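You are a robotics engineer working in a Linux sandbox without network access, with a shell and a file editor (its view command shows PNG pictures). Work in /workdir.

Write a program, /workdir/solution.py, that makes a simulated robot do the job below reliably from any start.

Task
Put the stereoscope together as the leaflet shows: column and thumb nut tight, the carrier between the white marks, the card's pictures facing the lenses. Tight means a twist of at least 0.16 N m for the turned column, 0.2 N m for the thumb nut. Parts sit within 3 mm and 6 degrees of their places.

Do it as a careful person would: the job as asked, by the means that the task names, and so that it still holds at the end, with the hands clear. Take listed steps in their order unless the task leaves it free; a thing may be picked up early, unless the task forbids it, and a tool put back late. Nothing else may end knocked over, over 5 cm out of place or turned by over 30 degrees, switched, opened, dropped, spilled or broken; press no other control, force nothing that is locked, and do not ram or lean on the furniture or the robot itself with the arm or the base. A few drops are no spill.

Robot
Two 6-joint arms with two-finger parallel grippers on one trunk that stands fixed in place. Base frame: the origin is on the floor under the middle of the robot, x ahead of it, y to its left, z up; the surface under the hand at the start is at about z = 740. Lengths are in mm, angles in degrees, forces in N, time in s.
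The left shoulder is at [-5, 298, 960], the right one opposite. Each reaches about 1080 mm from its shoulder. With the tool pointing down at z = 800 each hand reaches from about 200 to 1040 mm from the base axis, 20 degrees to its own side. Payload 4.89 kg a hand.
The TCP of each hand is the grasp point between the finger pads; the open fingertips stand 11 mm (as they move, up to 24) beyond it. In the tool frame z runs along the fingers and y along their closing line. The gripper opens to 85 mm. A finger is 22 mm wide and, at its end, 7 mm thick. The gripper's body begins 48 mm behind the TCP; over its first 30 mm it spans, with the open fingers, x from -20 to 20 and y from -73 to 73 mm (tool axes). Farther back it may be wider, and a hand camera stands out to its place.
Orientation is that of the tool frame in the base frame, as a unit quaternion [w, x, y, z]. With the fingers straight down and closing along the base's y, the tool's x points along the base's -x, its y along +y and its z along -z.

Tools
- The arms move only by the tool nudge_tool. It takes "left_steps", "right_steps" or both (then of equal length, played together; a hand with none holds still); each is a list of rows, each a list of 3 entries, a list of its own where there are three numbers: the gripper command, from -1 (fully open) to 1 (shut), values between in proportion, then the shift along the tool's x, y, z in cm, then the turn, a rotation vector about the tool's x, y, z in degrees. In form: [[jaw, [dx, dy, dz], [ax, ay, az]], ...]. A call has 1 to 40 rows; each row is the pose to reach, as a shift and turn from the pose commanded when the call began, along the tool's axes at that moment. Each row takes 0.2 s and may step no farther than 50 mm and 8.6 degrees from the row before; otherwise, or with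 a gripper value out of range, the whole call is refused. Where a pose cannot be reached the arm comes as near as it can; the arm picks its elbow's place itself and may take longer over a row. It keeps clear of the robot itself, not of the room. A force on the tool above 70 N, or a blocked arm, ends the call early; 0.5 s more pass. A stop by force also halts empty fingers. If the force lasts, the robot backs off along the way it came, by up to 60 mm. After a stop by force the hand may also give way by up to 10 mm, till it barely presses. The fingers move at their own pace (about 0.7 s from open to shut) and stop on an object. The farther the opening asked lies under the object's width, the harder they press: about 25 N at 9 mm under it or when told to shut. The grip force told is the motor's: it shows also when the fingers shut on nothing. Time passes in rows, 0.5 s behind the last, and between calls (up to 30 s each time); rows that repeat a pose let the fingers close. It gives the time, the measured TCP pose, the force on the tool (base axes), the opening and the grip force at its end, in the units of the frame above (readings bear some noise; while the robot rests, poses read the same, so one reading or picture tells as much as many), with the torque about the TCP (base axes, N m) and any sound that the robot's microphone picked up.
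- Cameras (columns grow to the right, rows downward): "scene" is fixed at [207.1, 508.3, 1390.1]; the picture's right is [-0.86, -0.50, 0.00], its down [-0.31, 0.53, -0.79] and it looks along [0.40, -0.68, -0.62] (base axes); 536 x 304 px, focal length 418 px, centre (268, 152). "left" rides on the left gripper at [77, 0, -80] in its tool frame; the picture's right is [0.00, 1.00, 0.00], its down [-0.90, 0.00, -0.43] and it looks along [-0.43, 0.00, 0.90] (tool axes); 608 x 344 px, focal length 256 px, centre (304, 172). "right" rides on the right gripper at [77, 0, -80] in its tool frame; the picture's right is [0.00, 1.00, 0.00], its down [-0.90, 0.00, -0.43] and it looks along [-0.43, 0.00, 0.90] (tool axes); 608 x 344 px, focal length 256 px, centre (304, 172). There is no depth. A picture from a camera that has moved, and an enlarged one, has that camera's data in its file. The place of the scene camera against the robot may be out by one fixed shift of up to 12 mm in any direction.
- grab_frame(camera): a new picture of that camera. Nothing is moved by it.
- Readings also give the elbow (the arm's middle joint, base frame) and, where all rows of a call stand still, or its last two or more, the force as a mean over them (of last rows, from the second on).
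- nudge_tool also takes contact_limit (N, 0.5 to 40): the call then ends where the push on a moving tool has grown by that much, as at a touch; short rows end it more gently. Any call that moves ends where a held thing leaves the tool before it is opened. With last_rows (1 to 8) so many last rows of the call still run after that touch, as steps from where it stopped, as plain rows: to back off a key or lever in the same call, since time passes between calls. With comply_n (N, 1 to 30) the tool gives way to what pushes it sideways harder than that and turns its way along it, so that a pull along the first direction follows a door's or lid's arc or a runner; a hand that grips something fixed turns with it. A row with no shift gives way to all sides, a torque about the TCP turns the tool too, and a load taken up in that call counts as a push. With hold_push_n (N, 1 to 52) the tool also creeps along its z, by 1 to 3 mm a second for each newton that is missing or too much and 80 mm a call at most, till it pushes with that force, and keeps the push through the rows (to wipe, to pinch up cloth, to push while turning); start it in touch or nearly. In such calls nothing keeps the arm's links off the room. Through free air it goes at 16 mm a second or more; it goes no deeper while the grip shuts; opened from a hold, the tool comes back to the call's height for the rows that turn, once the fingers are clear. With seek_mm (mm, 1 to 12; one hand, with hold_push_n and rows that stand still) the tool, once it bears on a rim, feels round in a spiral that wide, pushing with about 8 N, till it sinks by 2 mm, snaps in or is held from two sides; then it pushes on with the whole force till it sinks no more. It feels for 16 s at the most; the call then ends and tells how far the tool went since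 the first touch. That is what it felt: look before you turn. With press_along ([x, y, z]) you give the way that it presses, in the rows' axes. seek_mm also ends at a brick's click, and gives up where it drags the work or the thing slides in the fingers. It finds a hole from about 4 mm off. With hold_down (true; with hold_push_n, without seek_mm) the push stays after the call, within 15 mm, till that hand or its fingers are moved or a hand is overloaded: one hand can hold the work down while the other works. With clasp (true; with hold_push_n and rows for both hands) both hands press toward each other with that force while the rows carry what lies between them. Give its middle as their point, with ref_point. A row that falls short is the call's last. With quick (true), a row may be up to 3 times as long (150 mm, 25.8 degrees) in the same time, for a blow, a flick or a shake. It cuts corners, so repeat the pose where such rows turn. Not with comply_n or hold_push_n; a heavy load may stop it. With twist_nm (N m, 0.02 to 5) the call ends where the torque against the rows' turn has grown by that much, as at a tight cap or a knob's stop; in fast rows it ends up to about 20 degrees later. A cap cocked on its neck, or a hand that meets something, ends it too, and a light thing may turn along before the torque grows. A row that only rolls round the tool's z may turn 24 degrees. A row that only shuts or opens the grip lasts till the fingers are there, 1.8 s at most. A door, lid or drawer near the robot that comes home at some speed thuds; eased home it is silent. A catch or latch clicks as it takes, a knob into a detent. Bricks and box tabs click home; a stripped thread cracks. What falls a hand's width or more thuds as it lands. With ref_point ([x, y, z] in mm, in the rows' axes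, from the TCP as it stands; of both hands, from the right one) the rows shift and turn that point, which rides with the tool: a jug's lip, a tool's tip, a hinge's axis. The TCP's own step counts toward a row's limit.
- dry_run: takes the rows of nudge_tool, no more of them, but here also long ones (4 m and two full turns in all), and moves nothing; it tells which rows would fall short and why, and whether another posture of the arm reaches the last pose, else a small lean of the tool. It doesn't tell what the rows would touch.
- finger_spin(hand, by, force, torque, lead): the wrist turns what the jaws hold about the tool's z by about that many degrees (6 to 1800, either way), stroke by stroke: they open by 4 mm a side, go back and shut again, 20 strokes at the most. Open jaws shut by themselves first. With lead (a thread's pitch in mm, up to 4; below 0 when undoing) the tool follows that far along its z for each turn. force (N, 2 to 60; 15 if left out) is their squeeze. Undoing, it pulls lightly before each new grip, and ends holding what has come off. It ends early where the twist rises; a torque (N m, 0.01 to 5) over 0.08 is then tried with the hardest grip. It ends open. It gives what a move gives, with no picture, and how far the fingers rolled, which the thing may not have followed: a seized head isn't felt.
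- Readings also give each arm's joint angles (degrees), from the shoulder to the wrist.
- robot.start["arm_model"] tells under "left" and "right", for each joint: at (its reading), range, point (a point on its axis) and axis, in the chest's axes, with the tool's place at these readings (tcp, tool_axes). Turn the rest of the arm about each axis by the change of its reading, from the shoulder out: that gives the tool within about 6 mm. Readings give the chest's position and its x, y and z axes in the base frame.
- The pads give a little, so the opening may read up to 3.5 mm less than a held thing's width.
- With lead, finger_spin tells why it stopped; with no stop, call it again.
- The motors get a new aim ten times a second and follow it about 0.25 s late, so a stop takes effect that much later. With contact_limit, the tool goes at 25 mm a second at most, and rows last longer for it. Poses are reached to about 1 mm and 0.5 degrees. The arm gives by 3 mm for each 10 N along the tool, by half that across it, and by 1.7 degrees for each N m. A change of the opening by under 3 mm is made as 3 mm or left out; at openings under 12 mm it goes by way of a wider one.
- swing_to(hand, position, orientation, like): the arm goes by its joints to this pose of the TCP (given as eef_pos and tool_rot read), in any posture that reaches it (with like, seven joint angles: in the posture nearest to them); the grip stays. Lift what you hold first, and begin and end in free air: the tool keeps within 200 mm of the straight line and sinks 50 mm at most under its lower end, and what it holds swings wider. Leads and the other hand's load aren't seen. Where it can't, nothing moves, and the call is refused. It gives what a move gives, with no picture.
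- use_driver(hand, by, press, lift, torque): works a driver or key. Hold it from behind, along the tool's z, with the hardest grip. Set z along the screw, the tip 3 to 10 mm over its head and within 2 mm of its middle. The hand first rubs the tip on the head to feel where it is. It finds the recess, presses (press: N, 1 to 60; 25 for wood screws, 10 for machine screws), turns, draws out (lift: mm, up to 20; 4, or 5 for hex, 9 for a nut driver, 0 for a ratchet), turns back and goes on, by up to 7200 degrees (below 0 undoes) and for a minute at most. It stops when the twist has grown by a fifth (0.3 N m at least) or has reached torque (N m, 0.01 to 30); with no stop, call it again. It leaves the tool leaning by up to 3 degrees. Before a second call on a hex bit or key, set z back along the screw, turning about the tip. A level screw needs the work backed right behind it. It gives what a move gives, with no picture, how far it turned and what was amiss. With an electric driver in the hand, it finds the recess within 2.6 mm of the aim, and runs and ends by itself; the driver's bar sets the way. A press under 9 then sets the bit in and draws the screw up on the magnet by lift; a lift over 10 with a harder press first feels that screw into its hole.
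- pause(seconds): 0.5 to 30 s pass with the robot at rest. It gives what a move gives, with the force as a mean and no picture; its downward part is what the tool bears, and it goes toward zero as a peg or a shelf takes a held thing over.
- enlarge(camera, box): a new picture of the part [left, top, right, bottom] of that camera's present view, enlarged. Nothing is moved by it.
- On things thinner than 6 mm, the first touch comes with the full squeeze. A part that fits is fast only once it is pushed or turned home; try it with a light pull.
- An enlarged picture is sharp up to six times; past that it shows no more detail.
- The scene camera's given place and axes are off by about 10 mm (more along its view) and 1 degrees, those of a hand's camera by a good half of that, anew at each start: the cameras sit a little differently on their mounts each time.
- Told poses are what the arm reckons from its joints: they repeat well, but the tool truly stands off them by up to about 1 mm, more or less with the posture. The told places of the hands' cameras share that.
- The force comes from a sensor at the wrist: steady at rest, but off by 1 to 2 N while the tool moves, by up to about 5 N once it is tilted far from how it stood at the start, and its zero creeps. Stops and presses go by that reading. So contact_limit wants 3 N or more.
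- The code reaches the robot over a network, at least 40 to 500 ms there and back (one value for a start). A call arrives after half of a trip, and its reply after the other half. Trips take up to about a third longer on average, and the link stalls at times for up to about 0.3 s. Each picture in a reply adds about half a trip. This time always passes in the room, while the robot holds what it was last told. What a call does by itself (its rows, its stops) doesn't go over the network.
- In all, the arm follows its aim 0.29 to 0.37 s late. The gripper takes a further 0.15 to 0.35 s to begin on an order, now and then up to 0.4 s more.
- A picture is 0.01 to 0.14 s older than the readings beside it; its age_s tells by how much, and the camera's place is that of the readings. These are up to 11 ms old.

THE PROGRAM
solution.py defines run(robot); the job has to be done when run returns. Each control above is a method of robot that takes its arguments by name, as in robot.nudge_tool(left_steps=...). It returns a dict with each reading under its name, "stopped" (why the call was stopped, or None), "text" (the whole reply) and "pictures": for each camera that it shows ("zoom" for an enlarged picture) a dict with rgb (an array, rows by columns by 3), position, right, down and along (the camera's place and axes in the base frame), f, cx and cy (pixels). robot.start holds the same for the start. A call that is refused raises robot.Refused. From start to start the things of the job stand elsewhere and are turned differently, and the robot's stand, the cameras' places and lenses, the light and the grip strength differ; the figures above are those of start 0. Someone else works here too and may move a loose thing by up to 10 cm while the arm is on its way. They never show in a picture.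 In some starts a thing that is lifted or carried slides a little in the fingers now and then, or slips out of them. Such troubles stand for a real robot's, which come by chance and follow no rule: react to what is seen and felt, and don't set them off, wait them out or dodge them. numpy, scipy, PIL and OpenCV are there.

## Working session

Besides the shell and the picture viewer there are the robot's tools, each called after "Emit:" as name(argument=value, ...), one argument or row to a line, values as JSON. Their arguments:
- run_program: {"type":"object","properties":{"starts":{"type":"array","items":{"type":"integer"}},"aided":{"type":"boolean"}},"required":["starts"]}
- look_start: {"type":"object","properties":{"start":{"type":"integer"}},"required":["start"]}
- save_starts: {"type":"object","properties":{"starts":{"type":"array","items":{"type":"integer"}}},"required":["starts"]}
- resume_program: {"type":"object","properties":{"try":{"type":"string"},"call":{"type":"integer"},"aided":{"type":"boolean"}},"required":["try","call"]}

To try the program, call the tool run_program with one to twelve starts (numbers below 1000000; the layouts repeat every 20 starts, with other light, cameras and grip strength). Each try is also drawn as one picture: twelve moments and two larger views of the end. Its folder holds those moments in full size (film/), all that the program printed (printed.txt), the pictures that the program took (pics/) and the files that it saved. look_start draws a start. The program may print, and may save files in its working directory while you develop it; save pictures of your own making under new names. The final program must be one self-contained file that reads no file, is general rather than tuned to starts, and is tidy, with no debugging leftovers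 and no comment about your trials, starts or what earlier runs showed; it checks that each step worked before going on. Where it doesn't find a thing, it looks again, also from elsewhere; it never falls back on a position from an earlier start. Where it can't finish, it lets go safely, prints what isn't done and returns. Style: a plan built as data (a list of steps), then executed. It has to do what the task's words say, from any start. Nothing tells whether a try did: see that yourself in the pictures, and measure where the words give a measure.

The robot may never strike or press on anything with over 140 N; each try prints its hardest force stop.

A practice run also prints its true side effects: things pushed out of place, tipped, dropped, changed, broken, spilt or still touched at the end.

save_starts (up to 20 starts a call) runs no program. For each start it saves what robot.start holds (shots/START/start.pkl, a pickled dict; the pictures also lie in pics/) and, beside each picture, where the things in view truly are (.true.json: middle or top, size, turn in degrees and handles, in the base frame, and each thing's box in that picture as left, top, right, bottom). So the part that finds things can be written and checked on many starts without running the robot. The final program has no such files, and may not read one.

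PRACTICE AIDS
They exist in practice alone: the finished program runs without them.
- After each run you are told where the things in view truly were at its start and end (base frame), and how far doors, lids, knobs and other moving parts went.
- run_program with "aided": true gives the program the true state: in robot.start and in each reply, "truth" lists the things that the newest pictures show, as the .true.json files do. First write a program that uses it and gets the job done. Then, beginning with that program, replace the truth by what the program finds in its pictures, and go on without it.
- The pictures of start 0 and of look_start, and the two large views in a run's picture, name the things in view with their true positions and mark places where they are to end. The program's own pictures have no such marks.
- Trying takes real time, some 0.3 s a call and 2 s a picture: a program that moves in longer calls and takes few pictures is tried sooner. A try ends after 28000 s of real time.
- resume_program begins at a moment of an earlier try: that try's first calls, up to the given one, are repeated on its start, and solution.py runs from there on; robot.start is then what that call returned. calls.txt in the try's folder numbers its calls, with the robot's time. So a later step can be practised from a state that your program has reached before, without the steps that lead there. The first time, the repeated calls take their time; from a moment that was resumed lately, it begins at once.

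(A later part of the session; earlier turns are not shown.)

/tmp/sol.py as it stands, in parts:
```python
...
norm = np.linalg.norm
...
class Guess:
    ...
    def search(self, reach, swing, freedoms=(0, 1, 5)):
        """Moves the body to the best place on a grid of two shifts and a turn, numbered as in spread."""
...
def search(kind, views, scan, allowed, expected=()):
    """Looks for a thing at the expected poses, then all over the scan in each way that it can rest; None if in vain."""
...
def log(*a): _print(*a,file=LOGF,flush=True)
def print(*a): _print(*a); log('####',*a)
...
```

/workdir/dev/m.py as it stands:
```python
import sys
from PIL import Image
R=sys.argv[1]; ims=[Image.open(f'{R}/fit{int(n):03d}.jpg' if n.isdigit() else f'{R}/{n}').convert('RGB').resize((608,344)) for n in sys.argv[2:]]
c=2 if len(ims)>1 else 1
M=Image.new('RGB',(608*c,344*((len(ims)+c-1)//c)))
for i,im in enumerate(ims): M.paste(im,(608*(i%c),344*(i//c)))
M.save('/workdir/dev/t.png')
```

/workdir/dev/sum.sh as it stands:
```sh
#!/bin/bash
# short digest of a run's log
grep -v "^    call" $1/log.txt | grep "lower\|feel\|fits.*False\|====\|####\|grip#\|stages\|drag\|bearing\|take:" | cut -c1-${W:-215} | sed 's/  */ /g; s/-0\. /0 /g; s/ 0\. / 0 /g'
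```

```bash
cd /workdir; grep "card" runs/032_start59/log.txt | grep -v "^    call" | cut -c1-230; echo; W=150 dev/sum.sh runs/032_start59 | grep -v "take:"; grep -B12 "#### rail" runs/032_start59/log.txt | cut -c1-220
```

```text
  examine card n=8 e=0.74 c=0.82 facing=1.63 d=[-1.3 -1.5  0.6 -0.2  2.3 -0. ] at=[ 702.9 -359.9  746.6] yaw=9.4 tilt=2.3 ERR=[ 0.6 -3.5  1.1] T10/0
  examine card n=8 e=0.75 c=0.83 facing=1.66 d=[ 0.5 -0.2  0.5  0.9  0.5  0.1] at=[ 703.6 -359.   746.6] yaw=9.4 tilt=2.3 ERR=[ 1.4 -3.   1. ] T10/0
===== card t 820.1 call 366
  examine#82 card n=1 e=0.63 c=0.88 facing=0.00 d=[ 0.6  2.   0.   0.   0.2 -0.1] at=[ 703.8 -357.   746. ] yaw=9.3 tilt=0.2 ERR=[-0.  -1.   0.5] T10/0
  confirm#83 card n=2 0.68 last=0.71 d=[ 1.3  0.2  0.1  0.  -0.8 -0. ] at=[ 705.1 -356.6  746.1] yaw=9.3 tilt=0.7 ERR=[ 0.6 -0.7  0.6] T10/0
  confirm#84 card n=3 0.67 last=0.59 d=[ 0.1  0.   0.1  0.  -0.  -0. ] at=[ 705.2 -356.6  746.2] yaw=9.3 tilt=0.7 ERR=[ 0.7 -0.7  0.7] T10/0
  grip#85 card share=0.62/0.62 change=[ 0.  0.  0.  0. -0.  0.] seen-grip=[ 0.  -0.1  0.4 -0.1 -0.1 -0.1] TRUE-in-tool=[-1.1  0.3 48. ] est=[-0.3  0.  47.7] T153/0 est153/0
  examine#87 card n=1 e=0.86 c=0.74 facing=0.00 d=[ 0.6 -0.4  0.3 -0.  -0.6 -0.1] at=[ 595.5 -227.6  884.3] yaw=154.1 tilt=0.6 ERR=[-0.1  0.2 -0.2] T154/0
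  examine#88 card n=1 e=0.87 c=0.74 facing=0.00 d=[ 1.2  0.   1.3  0.3 -0.8 -0.1] at=[ 595.3 -227.9  885.3] yaw=154.1 tilt=0.7 ERR=[-0.2  0.1  0.8] T154/0
  fits: card True [ 0.6 -0.4  0.   0.  -0.  -0.1] 
  examine#102 card n=5 e=0.78 c=0.67 facing=1.44 d=[ 0.1 -0.9  0.7  0.2 -0.3  0.1] at=[ 595.7 -228.   884.7] yaw=154.2 tilt=0.4 ERR=[0.  0.  0.2] T154/0
  examine#103 card n=5 e=0.78 c=0.67 facing=1.45 d=[-0.4  0.3  0.7  0.2 -0.3  0.1] at=[ 595.7 -228.   884.7] yaw=154.2 tilt=0.4 ERR=[0.  0.  0.2] T154/0
  fits: card True [ 0.1 -0.9  0.   0.  -0.   0.1] 

===== column t 40.4 call 23
 grip#6 column share=0.70/0.71 change=[0 0 0. 0 0. -0.] seen-grip=[ 0.3 0 -0.4 0.1 0.2 0 ] TRUE-in-tool=[-0.7 0 21.6] est=[-0.1 0.
 lower: 3.6 [ 0.4 -0.1 3.6 0 -0.1 0.1] 
===== rail t 152.2 call 63
 choose_bearing: 340.0 cpu=27.4
#### rail: the rail is not where it was
===== rail t 220.9 call 89
 choose_bearing: 340.0 cpu=26.3
 grip#17 rail share=0.77/0.78 change=[ 0 0 0 0. 0 0.] seen-grip=[-1.2 0.1 1.5 0 -0.4 0.2] TRUE-in-tool=[ 3.1 0.3 16.6] est=[ 2.2 0 
 lower: -0.1 [ 0.7 -0.2 -0.1 0 -0.2 -0.1] 
===== nut t 302.1 call 116
 grip#25 nut share=0.87/0.88 change=[0 0 0. 0 0 -0.] seen-grip=[ 1. 0 0 -0.1 -1. 0 ] TRUE-in-tool=[-0.6 0 20. ] est=[ 0 0. 
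 lower: 7.7 [ 0.1 -0.4 7.7 0 0 -0.2] 
===== hood t 437.8 call 173
 stages: 12 [(90, 0), (120, 0), (150, 0), (180, 0), (-150, 0), (-120, 0), (-90, 0), (-60, 0), (-30, 0), (0, 0), (30, 0), (60, 0)] 
 grip#32 hood share=0.73/0.71 change=[ 0 0 0 0 0 0.] seen-grip=[-0.2 -1.4 0.6 -1.4 0 0. ] TRUE-in-tool=[-0.1 -0.2 25.3] est=[ 0.2 0 
 lower: 0.1 [-0.1 0.3 0.1 0 -0.1 0.1] 
===== hood t 495.4 call 199
 grip#37 hood share=0.77/0.73 change=[ 0 0. 0 0 0 -0.] seen-grip=[-0.1 0.2 1.3 0.2 0 0 ] TRUE-in-tool=[ 0.2 0.4 23.9] est=[-0.1 0 
 lower: -0.1 [ 0 0.3 -0.1 0.1 -0.3 -0.1] 
===== board t 548.2 call 226
 grip#45 board share=0.68/0.66 change=[ 0 0 0 0. 0 0.] seen-grip=[ 0.3 0 1. -0.2 -0.1 0.1] TRUE-in-tool=[ 0.6 0.5 50.8] est=[ 0.2 0.
 lower: -0.3 [-0.4 -0.4 -0.3 -0.1 -0.1 0.3] 
===== lens 1 t 603.2 call 253
 grip#53 lens share=0.70/0.74 change=[0 0 0. 0 0. -0.] seen-grip=[ 0.1 -0.3 -0.2 0.5 0 -0.2] TRUE-in-tool=[ 0.5 0.8 40. ] est=[ 0.1 0 
 lower: -0.1 [ 0.2 -0.6 -0.1 0 -0.3 -0.2] 
===== lens 2 t 660.2 call 280
 grip#61 lens share=0.68/0.73 change=[ 0 0. 0 0. 0 -0.] seen-grip=[ 0.5 -0.6 0 0.4 -0.3 -0.3] TRUE-in-tool=[ 5.8 1. 47.1] est=[ 5.7 0 
 lower: -0.1 [ 0.3 -0.7 -0.1 -0.1 -0.2 0.1] 
===== fin t 714.3 call 306
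 grip#69 fin share=0.81/0.74 change=[0 0 0 0 0 0.] seen-grip=[0 0.1 0.2 0.1 -0.2 0 ] TRUE-in-tool=[ 1.2 -0.3 27.8] est=[ 0 0. 28
 lower: 0.1 [ 0.5 0.4 0.1 0.3 0.2 -0.1] 
===== carrier t 759.8 call 331
 grip#77 carrier share=0.78/0.74 change=[-0.1 -2.1 -4.1 -0.9 -0.2 0.2] seen-grip=[ 0 0.4 1.3 0.8 -0.1 -0.2] TRUE-in-tool=[-0.2 1.3 9.1] est=[
 lower: 8.3 [-0.3 0.3 8.3 0.3 -0.1 0 ] 
 lower: 8.2 [ 0.1 0.7 8.2 0.3 -0.1 0 ] 
 lower: -3.9 [-0.5 -0.6 -3.9 -0.3 0.1 0 ] 
===== card t 820.1 call 366
 grip#85 card share=0.62/0.62 change=[ 0 0. 0 0. 0 0.] seen-grip=[ 0 -0.1 0.4 -0.1 -0.1 -0.1] TRUE-in-tool=[-1.1 0.3 48. ] est=[-0.3 0 
 lower: 0.0 [-0.5 -0.1 0 0 0.1 -0.1] 
===== inspect t 872.1 call 393
#### The stereoscope is put together.
  examine#9 column n=1 e=0.74 c=0.57 d=[-0.3  0.1 -0.1  0.1 -0.  -0.3] at=[ 506.5 -184.6  765.9] yaw=172.3 tilt=0.1 ERR=[ 0.6 -0.5 -0.1] T97/0
  fits: column True [ 0.1 -0.1  0.   0.   0.   0. ] 
===== rail t 152.2 call 63
  choose_bearing: 340.0 cpu=27.4
    call64 t=181.6 r  {'quick': True} pos=[493.7, -184.9, 934.6] F=[0.1, -0.3, -0.9] T=-0.02 o=44.0  
    call66 t=184.8 r  {'quick': True} pos=[507.7, -171.7, 934.9] F=[0.3, -0.3, -0.3] T=0.0 o=44.0  
  confirm#10 column n=2 0.68 last=0.67 d=[ 0.2  0.3  0.5  0.2  0.1 -1.6] at=[ 506.3 -184.8  766.5] yaw=170.7 tilt=0.2 ERR=[ 0.3 -0.6  0.5] T97/0
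    call68 t=188.8 r  {'quick': True} pos=[766.3, -225.1, 874.6] F=[-0.2, 0.0, -0.2] T=0.0 o=44.0  
  examine#11 rail n=1 e=0.80 c=0.79 d=[-0.3  0.7  0.7  0.1 -0.  -0.1] at=[ 785.2 -203.7  740.5] yaw=-85.0 tilt=0.1 ERR=[ 1.1 -0.6  0.5] T-85/0
    call70 t=192.5 r  {'quick': True} pos=[786.3, -215.5, 836.3] F=[-0.2, -0.3, -0.4] T=-0.01 o=44.0  
    call71 t=194.1 r  {} pos=[786.3, -215.6, 836.3] F=[-0.3, -0.2, -0.4] T=-0.01 o=46.8  
  confirm#12 rail n=2 0.53 last=0.03 d=[ 0.  0. -0. -0.  0. -0.] at=[ 785.2 -203.7  740.5] yaw=-85.0 tilt=0.1 ERR=[-15.9  63.4   0.5] T-85/0
#### rail: the rail is not where it was
```

View /workdir/runs/032_start59/film.png

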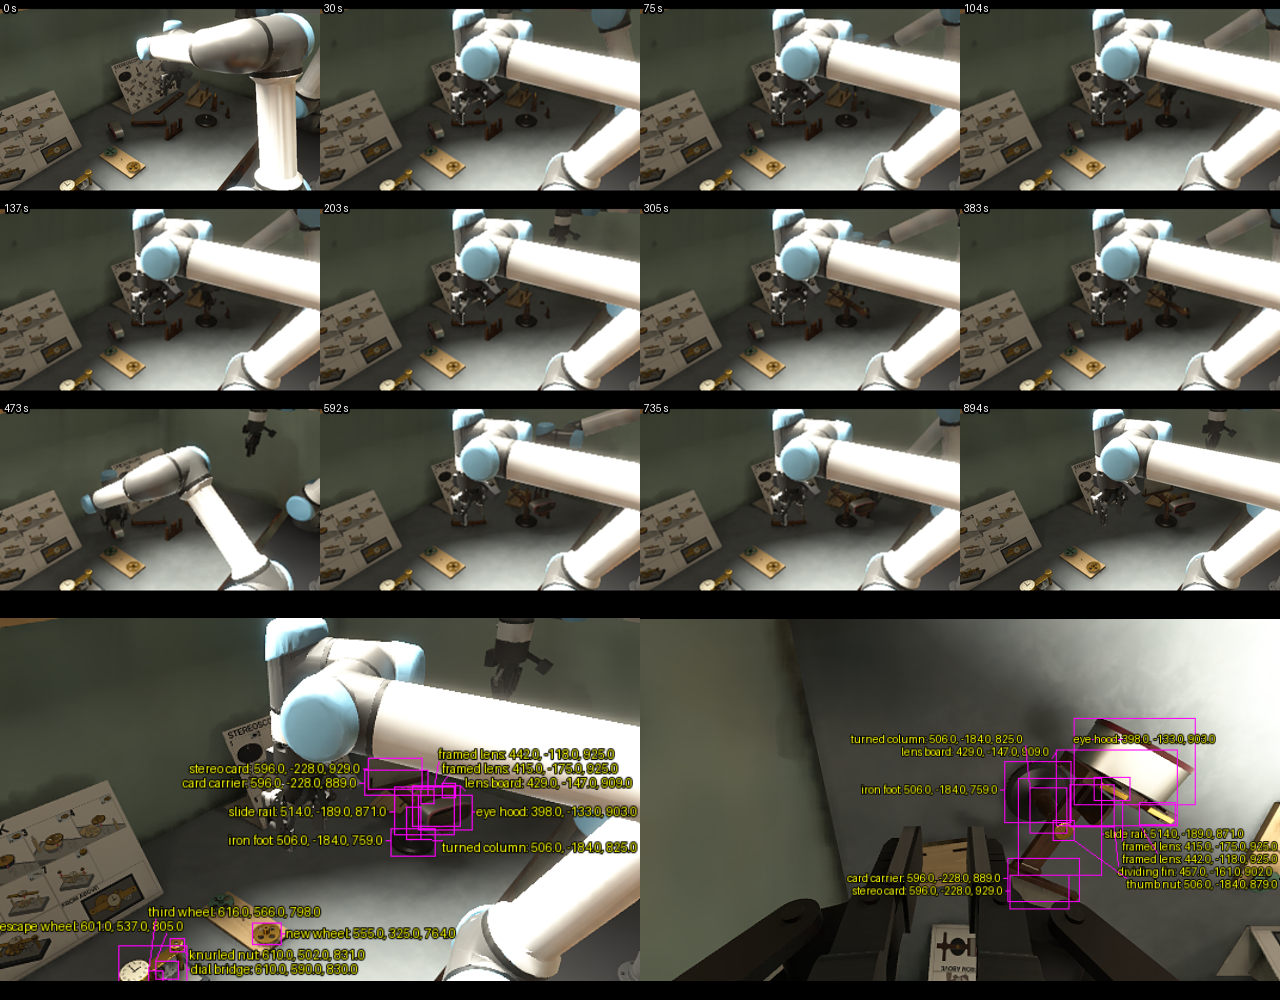

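```bash
cd /workdir; grep -A14 "take: right (0, 0, 19)" runs/032_start59/log.txt | cut -c1-230; for s in 46 45; do W=190 dev/sum.sh runs/032_start$s | grep -v "take:\|=====" | sed 's/TRUE-in-tool/T/'; done; python3 dev/m.py runs/032_start59 76 77 53 45
```

```text
  take: right (0, 0, 19) reach 4.5 lean 0 cost 0.22 opening 22.0 share 0.74 TRUE-in-tool=[-0.1  0.3  9.5] est=[0.  0.  9.5] T-48/0 est132/0 
    call346 t=784.9 r  {} pos=[727.1, 41.8, 808.6] F=[0.0, -0.1, -1.0] T=-0.02 o=22.0  
    call347 t=786.4 r pause {'seconds': 0.8} pos=[727.1, 41.8, 808.5] F=[0.0, -0.1, -1.0] T=-0.02 o=22.0  
  weigh: 0.93 
    call348 t=790.4 r  {'quick': False} pos=[595.1, -227.7, 943.1] F=[0.0, -0.2, -0.7] T=-0.01 o=22.0  
  grip#77 carrier share=0.78/0.74 change=[-0.1 -2.1 -4.1 -0.9 -0.2  0.2] seen-grip=[ 0.   0.4  1.3  0.8 -0.1 -0.2] TRUE-in-tool=[-0.2  1.3  9.1] est=[-1.6 -0.2 13.7] T-26/0 est154/1
    call350 t=792.7 r  {'quick': False, 'contact_limit': 6} pos=[595.2, -229.1, 932.5] F=[0.3, 0.0, -0.4] T=0.0 o=22.0  
  confirm#78 rail n=3 0.82 last=0.79 d=[-0.  -0.   1.3  0.3  0.1  0. ] at=[ 506.2 -184.6  861.3] yaw=-25.9 tilt=0.3 ERR=[ 1.2 -0.   1.3] T-26/0
    call352 t=794.9 r  {'contact_limit': 8} pos=[595.2, -229.1, 919.1] F=[0.3, 0.0, -0.6] T=0.0 o=22.0  
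    call353 t=796.6 r  {} pos=[595.5, -230.0, 920.0] F=[0.1, -0.2, -1.0] T=0.0 o=22.0  
    call354 t=798.2 r  {} pos=[595.1, -229.1, 919.8] F=[0.3, -0.2, -0.7] T=0.0 o=22.0  
    call355 t=801.2 r  {'contact_limit': 3.5} pos=[595.6, -229.6, 911.0] F=[-0.1, -0.1, 1.1] T=0.01 o=22.0 stopped in row 12 (right hand): the force on the tool changed by as much as was asked; the 
  lower: 8.3 [-0.3  0.3  8.3  0.3 -0.1 -0. ] 
    call356 t=802.5 r  {} pos=[595.2, -229.5, 917.9] F=[-0.1, -0.2, -1.0] T=0.0 o=22.0  
    call357 t=803.7 r  {'contact_limit': 8} pos=[594.2, -230.5, 917.7] F=[0.4, -0.2, -1.0] T=-0.01 o=22.0  
 grip#6 column share=0.76/0.78 change=[0 0 0. 0 0 -0.] seen-grip=[-0.1 0 0.1 0 0.1 0 ] T=[ 0 0.2 21.8] est=[ 0.4 0 21.8] T111/0 est164/0
 lower: 4.3 [0.5 0.1 4.3 0 0.1 0 ] 
 choose_bearing: 40.0 cpu=40.2
 grip#14 rail share=0.81/0.82 change=[ 0 0. 0 0 0 -0.] seen-grip=[-0.8 0.1 1.9 0 -0.2 0.1] T=[ 2.1 0.3 14.8] est=[ 1.8 0 14.2] T40/0 est40/0
 lower: 0.2 [-0.1 0 0.2 -0.1 0.3 0.3] 
 grip#22 nut share=0.86/0.85 change=[ 0 0. 0 0. 0 -0.] seen-grip=[ 1.5 0 0 0. -1.1 0 ] T=[-0.4 -0.5 21.1] est=[ 0.1 0 20.5] T80/1 est164/0
 lower: 8.1 [-0.1 0.1 8.1 -0.3 0.1 -0.2] 
 grip#30 hood share=0.66/0.74 change=[ 0 0 0 0 0 -0.] seen-grip=[0 0.2 2. 0.4 0 0 ] T=[ 0.1 -0.5 24.8] est=[ 0.5 0 24.6] T32/0 est32/0
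 lower: 0.1 [-0.3 0.3 0.1 0.1 0.2 -0.2] 
 stages: 6 [(90, 0), (120, 0), (150, 0), (180, 0), (-150, 0), (-120, 0)] 
 grip#37 board share=0.88/0.87 change=[0. 0 0. 0 0. 0.] seen-grip=[-0.4 0 1.7 -0.1 0 0 ] T=[-1.8 0.6 23. ] est=[-2.5 0 23.7] T-150/0 est30/0
 lower: -0.7 [-0.2 0 -0.7 0 0.2 -0.3] 
 grip#42 board share=0.79/0.80 change=[ 0 0 0 0 0 -0.] seen-grip=[ 0.3 0.2 1. -0.4 -0.2 0.1] T=[ 0.1 0.4 51.7] est=[-0.2 0 51.5] T-148/0 est32/0
 lower: 0.2 [-0.3 0.3 0.2 0.3 0.1 0 ] 
 grip#50 lens share=0.84/0.87 change=[0 0 0. 0 0 0.] seen-grip=[ 0.3 -0.5 0.9 0.3 -0.2 -0.1] T=[ 5.9 0.5 47. ] est=[ 5.7 0 46.6] T32/0 est32/0
 lower: -0.1 [ 0.5 -0.1 -0.1 -0.2 -0.3 -0.2] 
 grip#58 lens share=0.89/0.86 change=[0 0 0. 0 0. -0.] seen-grip=[ 0.1 -0.3 1. -0.1 -0.1 0 ] T=[12.1 0.2 44.6] est=[11.3 0 44.9] T32/0 est32/0
 lower: -0.0 [ 0.3 -0.4 0 0.1 0 0.2] 
 grip#66 fin share=0.89/0.85 change=[ 0 0 0 0 0 0.] seen-grip=[ 0.3 0.1 0.5 0.3 -0.2 0.2] T=[ 0.5 0.6 27.6] est=[ 0 0. 28.] T32/0 est32/0
 lower: -0.5 [0 -0.4 -0.5 0 -0.1 -0.1] 
 grip#74 carrier share=0.80/0.86 change=[ 0 0. 0 0 0 0.] seen-grip=[ 0.1 0.2 1.3 -0.1 -0.1 0 ] T=[-1.5 0 11.8] est=[-2.3 0 12.2] T-148/1 est32/0
 lower: -0.1 [ 0.2 -0.1 -0.1 0.1 -0.1 -0.1] 
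 grip#82 card share=0.61/0.65 change=[0 0 0. 0 0 0.] seen-grip=[-0.1 0.6 0.8 0.2 0 -0.2] T=[-20.5 0.2 52.8] est=[-22.3 0 53.7] T32/0 est32/0
 lower: -0.3 [-0.3 -0.1 -0.3 0 0.2 0.1] 
#### The stereoscope is put together.
 grip#6 column share=0.71/0.73 change=[ 0 0. 0 0 0 -0.] seen-grip=[ 0.4 -0.1 -1.1 0.1 0 0 ] T=[ 0.2 0.4 22.2] est=[ 0.1 0 21.7] T114/0 est153/0
 lower: 3.9 [ 0.9 0 3.9 -0.1 -0.4 -0.2] 
 choose_bearing: 20.0 cpu=28.8
 grip#14 rail share=0.74/0.73 change=[ 0 0. 0 0. 0 0.] seen-grip=[-0.9 0.1 0.8 0 -0.4 0.1] T=[ 3.4 0.3 14. ] est=[ 2.3 0 14.8] T20/0 est20/1
 lower: -0.1 [0 0.6 -0.1 0.3 0 0.1] 
 grip#22 nut share=0.85/0.87 change=[ 0 0. 0 0. 0 -0.] seen-grip=[ 1. -0.1 -0.5 0 -0.7 0 ] T=[ 0.3 0 20.6] est=[ 0.2 0 20.3] T83/0 est153/0
 lower: 7.8 [-0.2 0.2 7.8 0 -0.3 0.2] 
 grip#30 hood share=0.61/0.70 change=[0 0 0 0 0 0.] seen-grip=[0 -0.4 0.7 -0.7 0 -0.2] T=[ 0.3 0.5 25.2] est=[ 0 0. 24.9] T16/0 est16/0
 lower: 8.4 [ 0.1 -0.4 8.4 0 0 0 ] 
 lower: 0.1 [ 0.1 -0.1 0.1 0 0 0 ] 
 grip#38 board share=0.71/0.73 change=[ 0 0. 0 0. 0 0.] seen-grip=[ 0.7 -0.4 -0.5 -0.5 -0.5 -0.2] T=[ 0.6 0.1 51.7] est=[ 0.2 0 51.3] T-164/1 est16/0
 lower: 0.0 [0 0.1 0 -0.1 0.1 -0.3] 
 grip#46 lens share=0.83/0.76 change=[-0.3 -1.4 -1.1 -0.3 0.2 -0.2] seen-grip=[ 0.1 0.1 -0.1 0.7 0 -0.1] T=[-0.2 -0.1 40.4] est=[-1. -0.2 41.6] T16/0 est15/1
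 lower: -1.1 [-0.2 -0.1 -1.1 0.2 0 0.2] 
 grip#54 lens share=0.72/0.67 change=[ 0 0. 0 0 0 0.] seen-grip=[ 0.4 -1.1 0 -0.9 -0.3 -0.2] T=[10.9 0.2 45.4] est=[11.2 0 44.8] T16/0 est16/0
 lower: 0.1 [ 0.8 -0.2 0.1 -0.1 -0.2 0.3] 
 grip#62 fin share=0.77/0.79 change=[ 0 0 0 0. 0 -0.] seen-grip=[-0.2 -0.2 -0.2 -0.1 -0.1 0.1] T=[-3. -0.2 28.1] est=[-3. 0 28.] T-164/0 est16/0
 lower: 0.1 [-0.1 0.1 0.1 0 -0.1 0.1] 
 grip#70 carrier share=0.70/0.76 change=[-0.1 -0.8 -2.8 1. -0.1 0 ] seen-grip=[ 0 -0.7 -0.5 0 -0.1 0 ] T=[-0.1 0.4 10.3] est=[-1.5 -0.1 12.8] T16/0 est16/1
 lower: -2.7 [-0.5 -0.4 -2.7 0.2 0.3 0 ] 
 grip#78 card share=0.62/0.70 change=[ 0 0. 0 0 0 0.] seen-grip=[ 0 0.1 0.5 0 -0.1 0 ] T=[ 8.4 0.6 46.5] est=[ 7.3 0 46.9] T16/0 est16/0
 lower: -0.1 [0 -0.2 -0.1 -0.1 0 0 ] 
#### The stereoscope is put together.
```

View /workdir/dev/t.png

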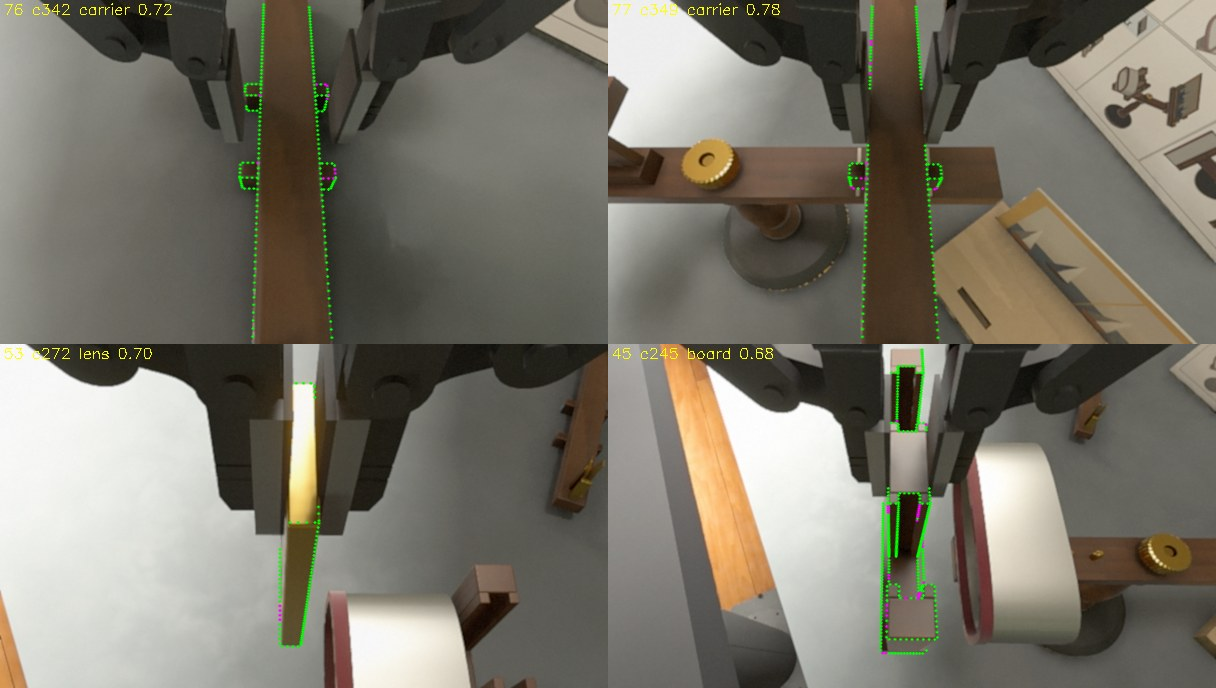

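```bash
cd /workdir; for r in 023_start41 028_start41 029_start41; do echo $r; grep -h "take:\|grip#\|####\|lower:" runs/$r/log.txt | sed 's/  */ /g; s/-0\. /0 /g; s/ 0\. / 0 /g; s/share=[0-9./]* //; s/seen-grip=\[[^]]*\]//; s/cost.*share [0-9.]*//' | cut -c1-170 | head -40; done
```

```text
023_start41
 take: right (0, 0, 75) reach 18 lean 0  
 grip#5 column change=[ 0 0 0 0 0 0.] 
 lower: 2.8 [-0.2 0.2 2.8 0 0.1 0.1] 
 take: right (12, 0, 8) reach 5.5 lean 0  
 grip#13 rail change=[ 0 0 0 0 0 0.] 
 lower: -0.0 [0 0.4 0 0.2 0 -0.1] 
 take: right (0, 0, 9) reach 5.5 lean 0  
 grip#21 nut change=[ 0.6 0 -3.2 0 -0.9 0 ] 
 lower: 7.1 [0. 0.4 7.1 0.1 0.1 0.1] 
 take: right (0, 0, 60) reach 14 lean 0  
 grip#31 hood change=[ 0 0. 0 0 0 0.] 
 lower: 0.2 [-0.3 0.2 0.2 -0.1 -0.1 -0.2] 
 take: right (0, 0, 69) reach 5 lean 0  
 grip#39 board change=[ 0 0 0 0 0 -0.] 
 lower: -0.4 [-0.2 -0.4 -0.4 -0.3 -0.1 0.1] 
 take: right (0, 0, 60) reach 4 lean 12  
 grip#47 lens change=[0 1. -0.2 1.3 0 0 ] 
 lower: 52.2 [-0.2 -0.1 52.2 0 0.2 -0.2] 
 grip#49 lens change=[0 0 0. 0 0 -0.] 
 lower: 51.8 [-0.1 0 51.8 0.2 -0.2 0 ] 
 grip#51 lens change=[0 0 0. 0 0 -0.] 
 lower: 54.4 [0 -0.5 54.4 0 0 0.2] 
#### lens 1: the lens does not go in
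 grip#53 lens change=[ 0.4 -0.3 -1.2 -1. -0.4 -0.1] 
 lower: 1.0 [ 0.1 0.2 1. -0.1 0 0.1] 
#### lens 1: the lens is not where it was
 take: right (0, 0, 60) reach 11 lean 0  
 grip#61 lens change=[ 0 -1.3 -0.9 -0.5 -0.1 0 ] 
 lower: -1.7 [-0.1 -0.9 -1.7 -0.2 -0.1 0.1] 
 take: right (0, 0, 60) reach 11 lean 24  
 grip#69 lens change=[0 0 0. 0 0. 0.] 
 lower: -0.9 [ 0 -0.4 -0.9 -0.3 0 0.1] 
 take: right (0, 0, 46) reach 12 lean 0  
 grip#77 fin change=[ 0 0. 0 0 0 -0.] 
 lower: -0.6 [ 0.1 0.2 -0.6 0 0.2 -0.2] 
 take: right (0, 42, 19) reach 4.5 lean 0  
 grip#85 carrier change=[0 0 0 0. 0 -0.] 
 lower: -0.4 [-0.3 0 -0.4 -0.1 0.1 -0.1] 
 take: right (0, 30, 78) reach 10 lean 12  
 grip#93 card change=[-0.4 -0.3 0.3 -1.4 0.1 -0.2] 
028_start41
 take: right (0, 0, 75) reach 18 lean 0  TRUE-in-tool=[-0.1 -0.3 20.2] est=[ 0.3 0 22.1] T-74/0 est-16/0 
 grip#5 column change=[ 0 0. 0 0 0 -0.]  TRUE-in-tool=[ 0.7 0.2 20. ] est=[ 0.3 0 22.1] T114/0 est172/0
 lower: 2.0 [ 0.4 0.4 2. 0 -0.3 0.2] 
 take: right (12, 0, 8) reach 3 lean 0  TRUE-in-tool=[-2.2 0.2 16.3] est=[-1.9 0 16.9] T-90/0 est-90/0 
 grip#13 rail change=[ 0 0 0 0. 0 0.]  TRUE-in-tool=[-2.1 0.4 16.8] est=[-1.9 0 16.9] T120/0 est120/0
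 lower: -0.2 [-0.4 -0.4 -0.2 0 0.1 0.1] 
 take: right (0, 0, 9) reach 5.5 lean 0  TRUE-in-tool=[-0.7 -0.2 20.1] est=[ 0.1 0 20.3] T-98/0 est-18/0 
 grip#21 nut change=[0 0 0. 0 0. 0.]  TRUE-in-tool=[ 0.2 0.3 20. ] est=[ 0.1 0 20.3] T92/1 est172/0
 lower: 7.2 [-0.1 0.1 7.2 -0.1 0.1 -0.1] 
 take: right (0, 0, 60) reach 14 lean 0  TRUE-in-tool=[-0.5 -0.1 37.1] est=[ 0.1 0 37.1] T109/0 est109/0 
 grip#29 hood change=[0 0 0. 0 0. 0.]  TRUE-in-tool=[0 0.4 37.6] est=[ 0.1 0 37.1] T107/0 est107/0
 lower: 0.4 [-0.3 0 0.4 -0.1 0 0.1] 
 take: right (0, 0, 69) reach 5 lean 0  TRUE-in-tool=[-0.2 -0.7 51.1] est=[ 0 0. 51.7] T-51/1 est129/0 
 grip#37 board change=[ 0 0. 0 0 0 -0.]  TRUE-in-tool=[-24.9 -54.5 306.9] est=[ 0 0. 51.7] T131/93 est128/0
#### board: the right arm was stopped (stopped in row 8 (right hand): the held thing left the tool; the commanded pose is now the measured one)
#### board: there is no way to take the board
#### board: there is no way to take the board
#### board: there is no way to take the board
#### board: there is no way to take the board
#### Not done: board, lens 1, lens 2, fin, carrier, card
029_start41
#### column 0 grip t=11.6 in-tool=[ 0.2 -0.3 21.4] yaw=-74.0 tilt=0 o=29.2 f=29.6
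#### t=13.0 in-tool=[ 0.7 -0.3 21.6] yaw=-73.0 tilt=0 o=29.2 f=29.5 
#### t=14.5 in-tool=[ 0.6 -0.2 21.1] yaw=-73.0 tilt=0 o=29.2 f=30.0 
#### t=16.1 in-tool=[-0.2 0.3 21.3] yaw=-74.0 tilt=0 o=29.2 f=29.5 
#### t=17.6 in-tool=[ 0.5 -0.2 20.8] yaw=-74.0 tilt=0 o=29.2 f=30.1 
#### t=19.2 in-tool=[-0.1 -1. 21.9] yaw=-73.0 tilt=1 o=29.2 f=28.8 
#### column 1 grip t=28.1 in-tool=[ 0.4 0 22.4] yaw=-74.0 tilt=0 o=29.2 f=29.5
#### t=29.5 in-tool=[ 0.2 0 22.7] yaw=-74.0 tilt=0 o=29.2 f=29.9 
#### t=31.0 in-tool=[ 0.2 0.3 22.9] yaw=-74.0 tilt=0 o=29.2 f=30.2 
#### t=32.6 in-tool=[ 1. -0.1 22.3] yaw=-74.0 tilt=0 o=29.2 f=29.5 
#### t=34.1 in-tool=[ 1.2 0 22.4] yaw=-74.0 tilt=0 o=29.2 f=29.4 
#### t=35.6 in-tool=[ 1.2 -0.7 22.9] yaw=-74.0 tilt=0 o=29.2 f=29.6 
#### column 2 grip t=44.4 in-tool=[ 0.1 0 21.5] yaw=-75.0 tilt=0 o=29.2 f=29.8
#### t=45.8 in-tool=[ 0.8 0.1 21.7] yaw=-75.0 tilt=0 o=29.2 f=29.7 
#### t=47.3 in-tool=[ 0.5 -0.2 21.7] yaw=-75.0 tilt=0 o=29.2 f=29.9 
#### t=48.9 in-tool=[ 1.1 -0.2 21.2] yaw=-75.0 tilt=0 o=29.2 f=29.7 
#### t=50.4 in-tool=[ 0.7 -0.1 21.3] yaw=-74.0 tilt=0 o=29.2 f=30.0 
#### t=51.9 in-tool=[ 0.6 -0.3 21.3] yaw=-74.0 tilt=0 o=29.2 f=29.8 
#### column 3 grip t=60.5 in-tool=[ 0.4 0.2 21.7] yaw=-74.0 tilt=0 o=29.2 f=29.9
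#### t=61.8 in-tool=[ 0 0.4 45.7] yaw=-79.0 tilt=0 o=29.2 f=29.5 
#### t=63.4 in-tool=[-0.1 -0.1 45.2] yaw=-79.0 tilt=0 o=29.2 f=30.1 
#### t=65.0 in-tool=[-0.2 -0.2 45.8] yaw=-79.0 tilt=0 o=29.2 f=30.2 
#### t=66.5 in-tool=[ 0.1 -0.2 45.2] yaw=-79.0 tilt=0 o=29.2 f=29.8 
#### t=68.0 in-tool=[ 0.3 -0.8 45.5] yaw=-79.0 tilt=0 o=29.2 f=29.7 
#### column 4 grip t=76.0 in-tool=[ 0.6 -0.2 22. ] yaw=-79.0 tilt=0 o=28.7 f=29.5
#### t=77.3 in-tool=[ 0.8 -0.3 22.4] yaw=-79.0 tilt=0 o=28.7 f=29.6 
#### t=78.8 in-tool=[ 1.2 -0.2 22.2] yaw=-79.0 tilt=0 o=28.7 f=29.8 
#### t=80.4 in-tool=[ 0.8 -0.2 22.2] yaw=-79.0 tilt=0 o=28.7 f=29.1 
#### t=81.9 in-tool=[ 0.6 0 21.8] yaw=-79.0 tilt=0 o=28.7 f=29.7 
#### t=83.5 in-tool=[ 1.2 -0.2 21.4] yaw=-79.0 tilt=0 o=28.7 f=29.5 
#### column 5 grip t=92.2 in-tool=[ 0.1 0 21.5] yaw=-79.0 tilt=0 o=28.7 f=29.1
#### t=93.6 in-tool=[-0.2 0.1 21. ] yaw=-79.0 tilt=0 o=28.7 f=29.8 
#### t=95.1 in-tool=[0 -0.5 21.7] yaw=-79.0 tilt=0 o=28.7 f=30.2 
#### t=96.7 in-tool=[-0.1 -0.5 21.3] yaw=-79.0 tilt=0 o=28.7 f=30.0 
#### t=98.2 in-tool=[-0.4 -0.1 21.7] yaw=-79.0 tilt=0 o=28.7 f=29.9 
#### t=99.8 in-tool=[ 0 0.1 21.3] yaw=-79.0 tilt=0 o=28.7 f=29.2 
#### column 6 grip t=107.9 in-tool=[ 0.5 0 21.8] yaw=-79.0 tilt=0 o=28.7 f=29.6
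#### t=109.2 in-tool=[ 0.9 0.1 22.2] yaw=-79.0 tilt=0 o=28.7 f=29.5 
#### t=110.8 in-tool=[ 0.8 -0.1 22. ] yaw=-79.0 tilt=0 o=28.7 f=29.4 
#### t=112.3 in-tool=[ 0.7 0.3 21.3] yaw=-79.0 tilt=0 o=28.7 f=29.6 
```

```bash
cd /workdir; python3 - <<'EOF'
import re,numpy as np
g=None
for l in open('runs/029_start41/log.txt'):
    m=re.search(r'in-tool=\[([^\]]*)\] yaw=(\S+) tilt=(\S+) o=(\S+)',l)
    if not l.startswith('####') or not m: continue
    v=np.array(m[1].split(),float)
    if 'grip' in l: g=v; name=l.split()[1:3]; t0=m[3]; rep=False
    elif np.linalg.norm(v-g)>2.0 and not rep: print(name,(v-g).round(1),'tilt',t0,m[3],'o',m[4]); rep=True
EOF
grep -c "grip t" runs/029_start41/log.txt
```

```text
['column', '3'] [-0.4  0.2 24. ] tilt 0 0 o 29.2
['fin', '1'] [0.  0.9 3.5] tilt 0 0 o 6.0
['fin', '5'] [-0.2  0.4  2.7] tilt 0 1 o 6.0
['nut', '5'] [0.2 0.3 2. ] tilt 0 1 o 26.4
20
```

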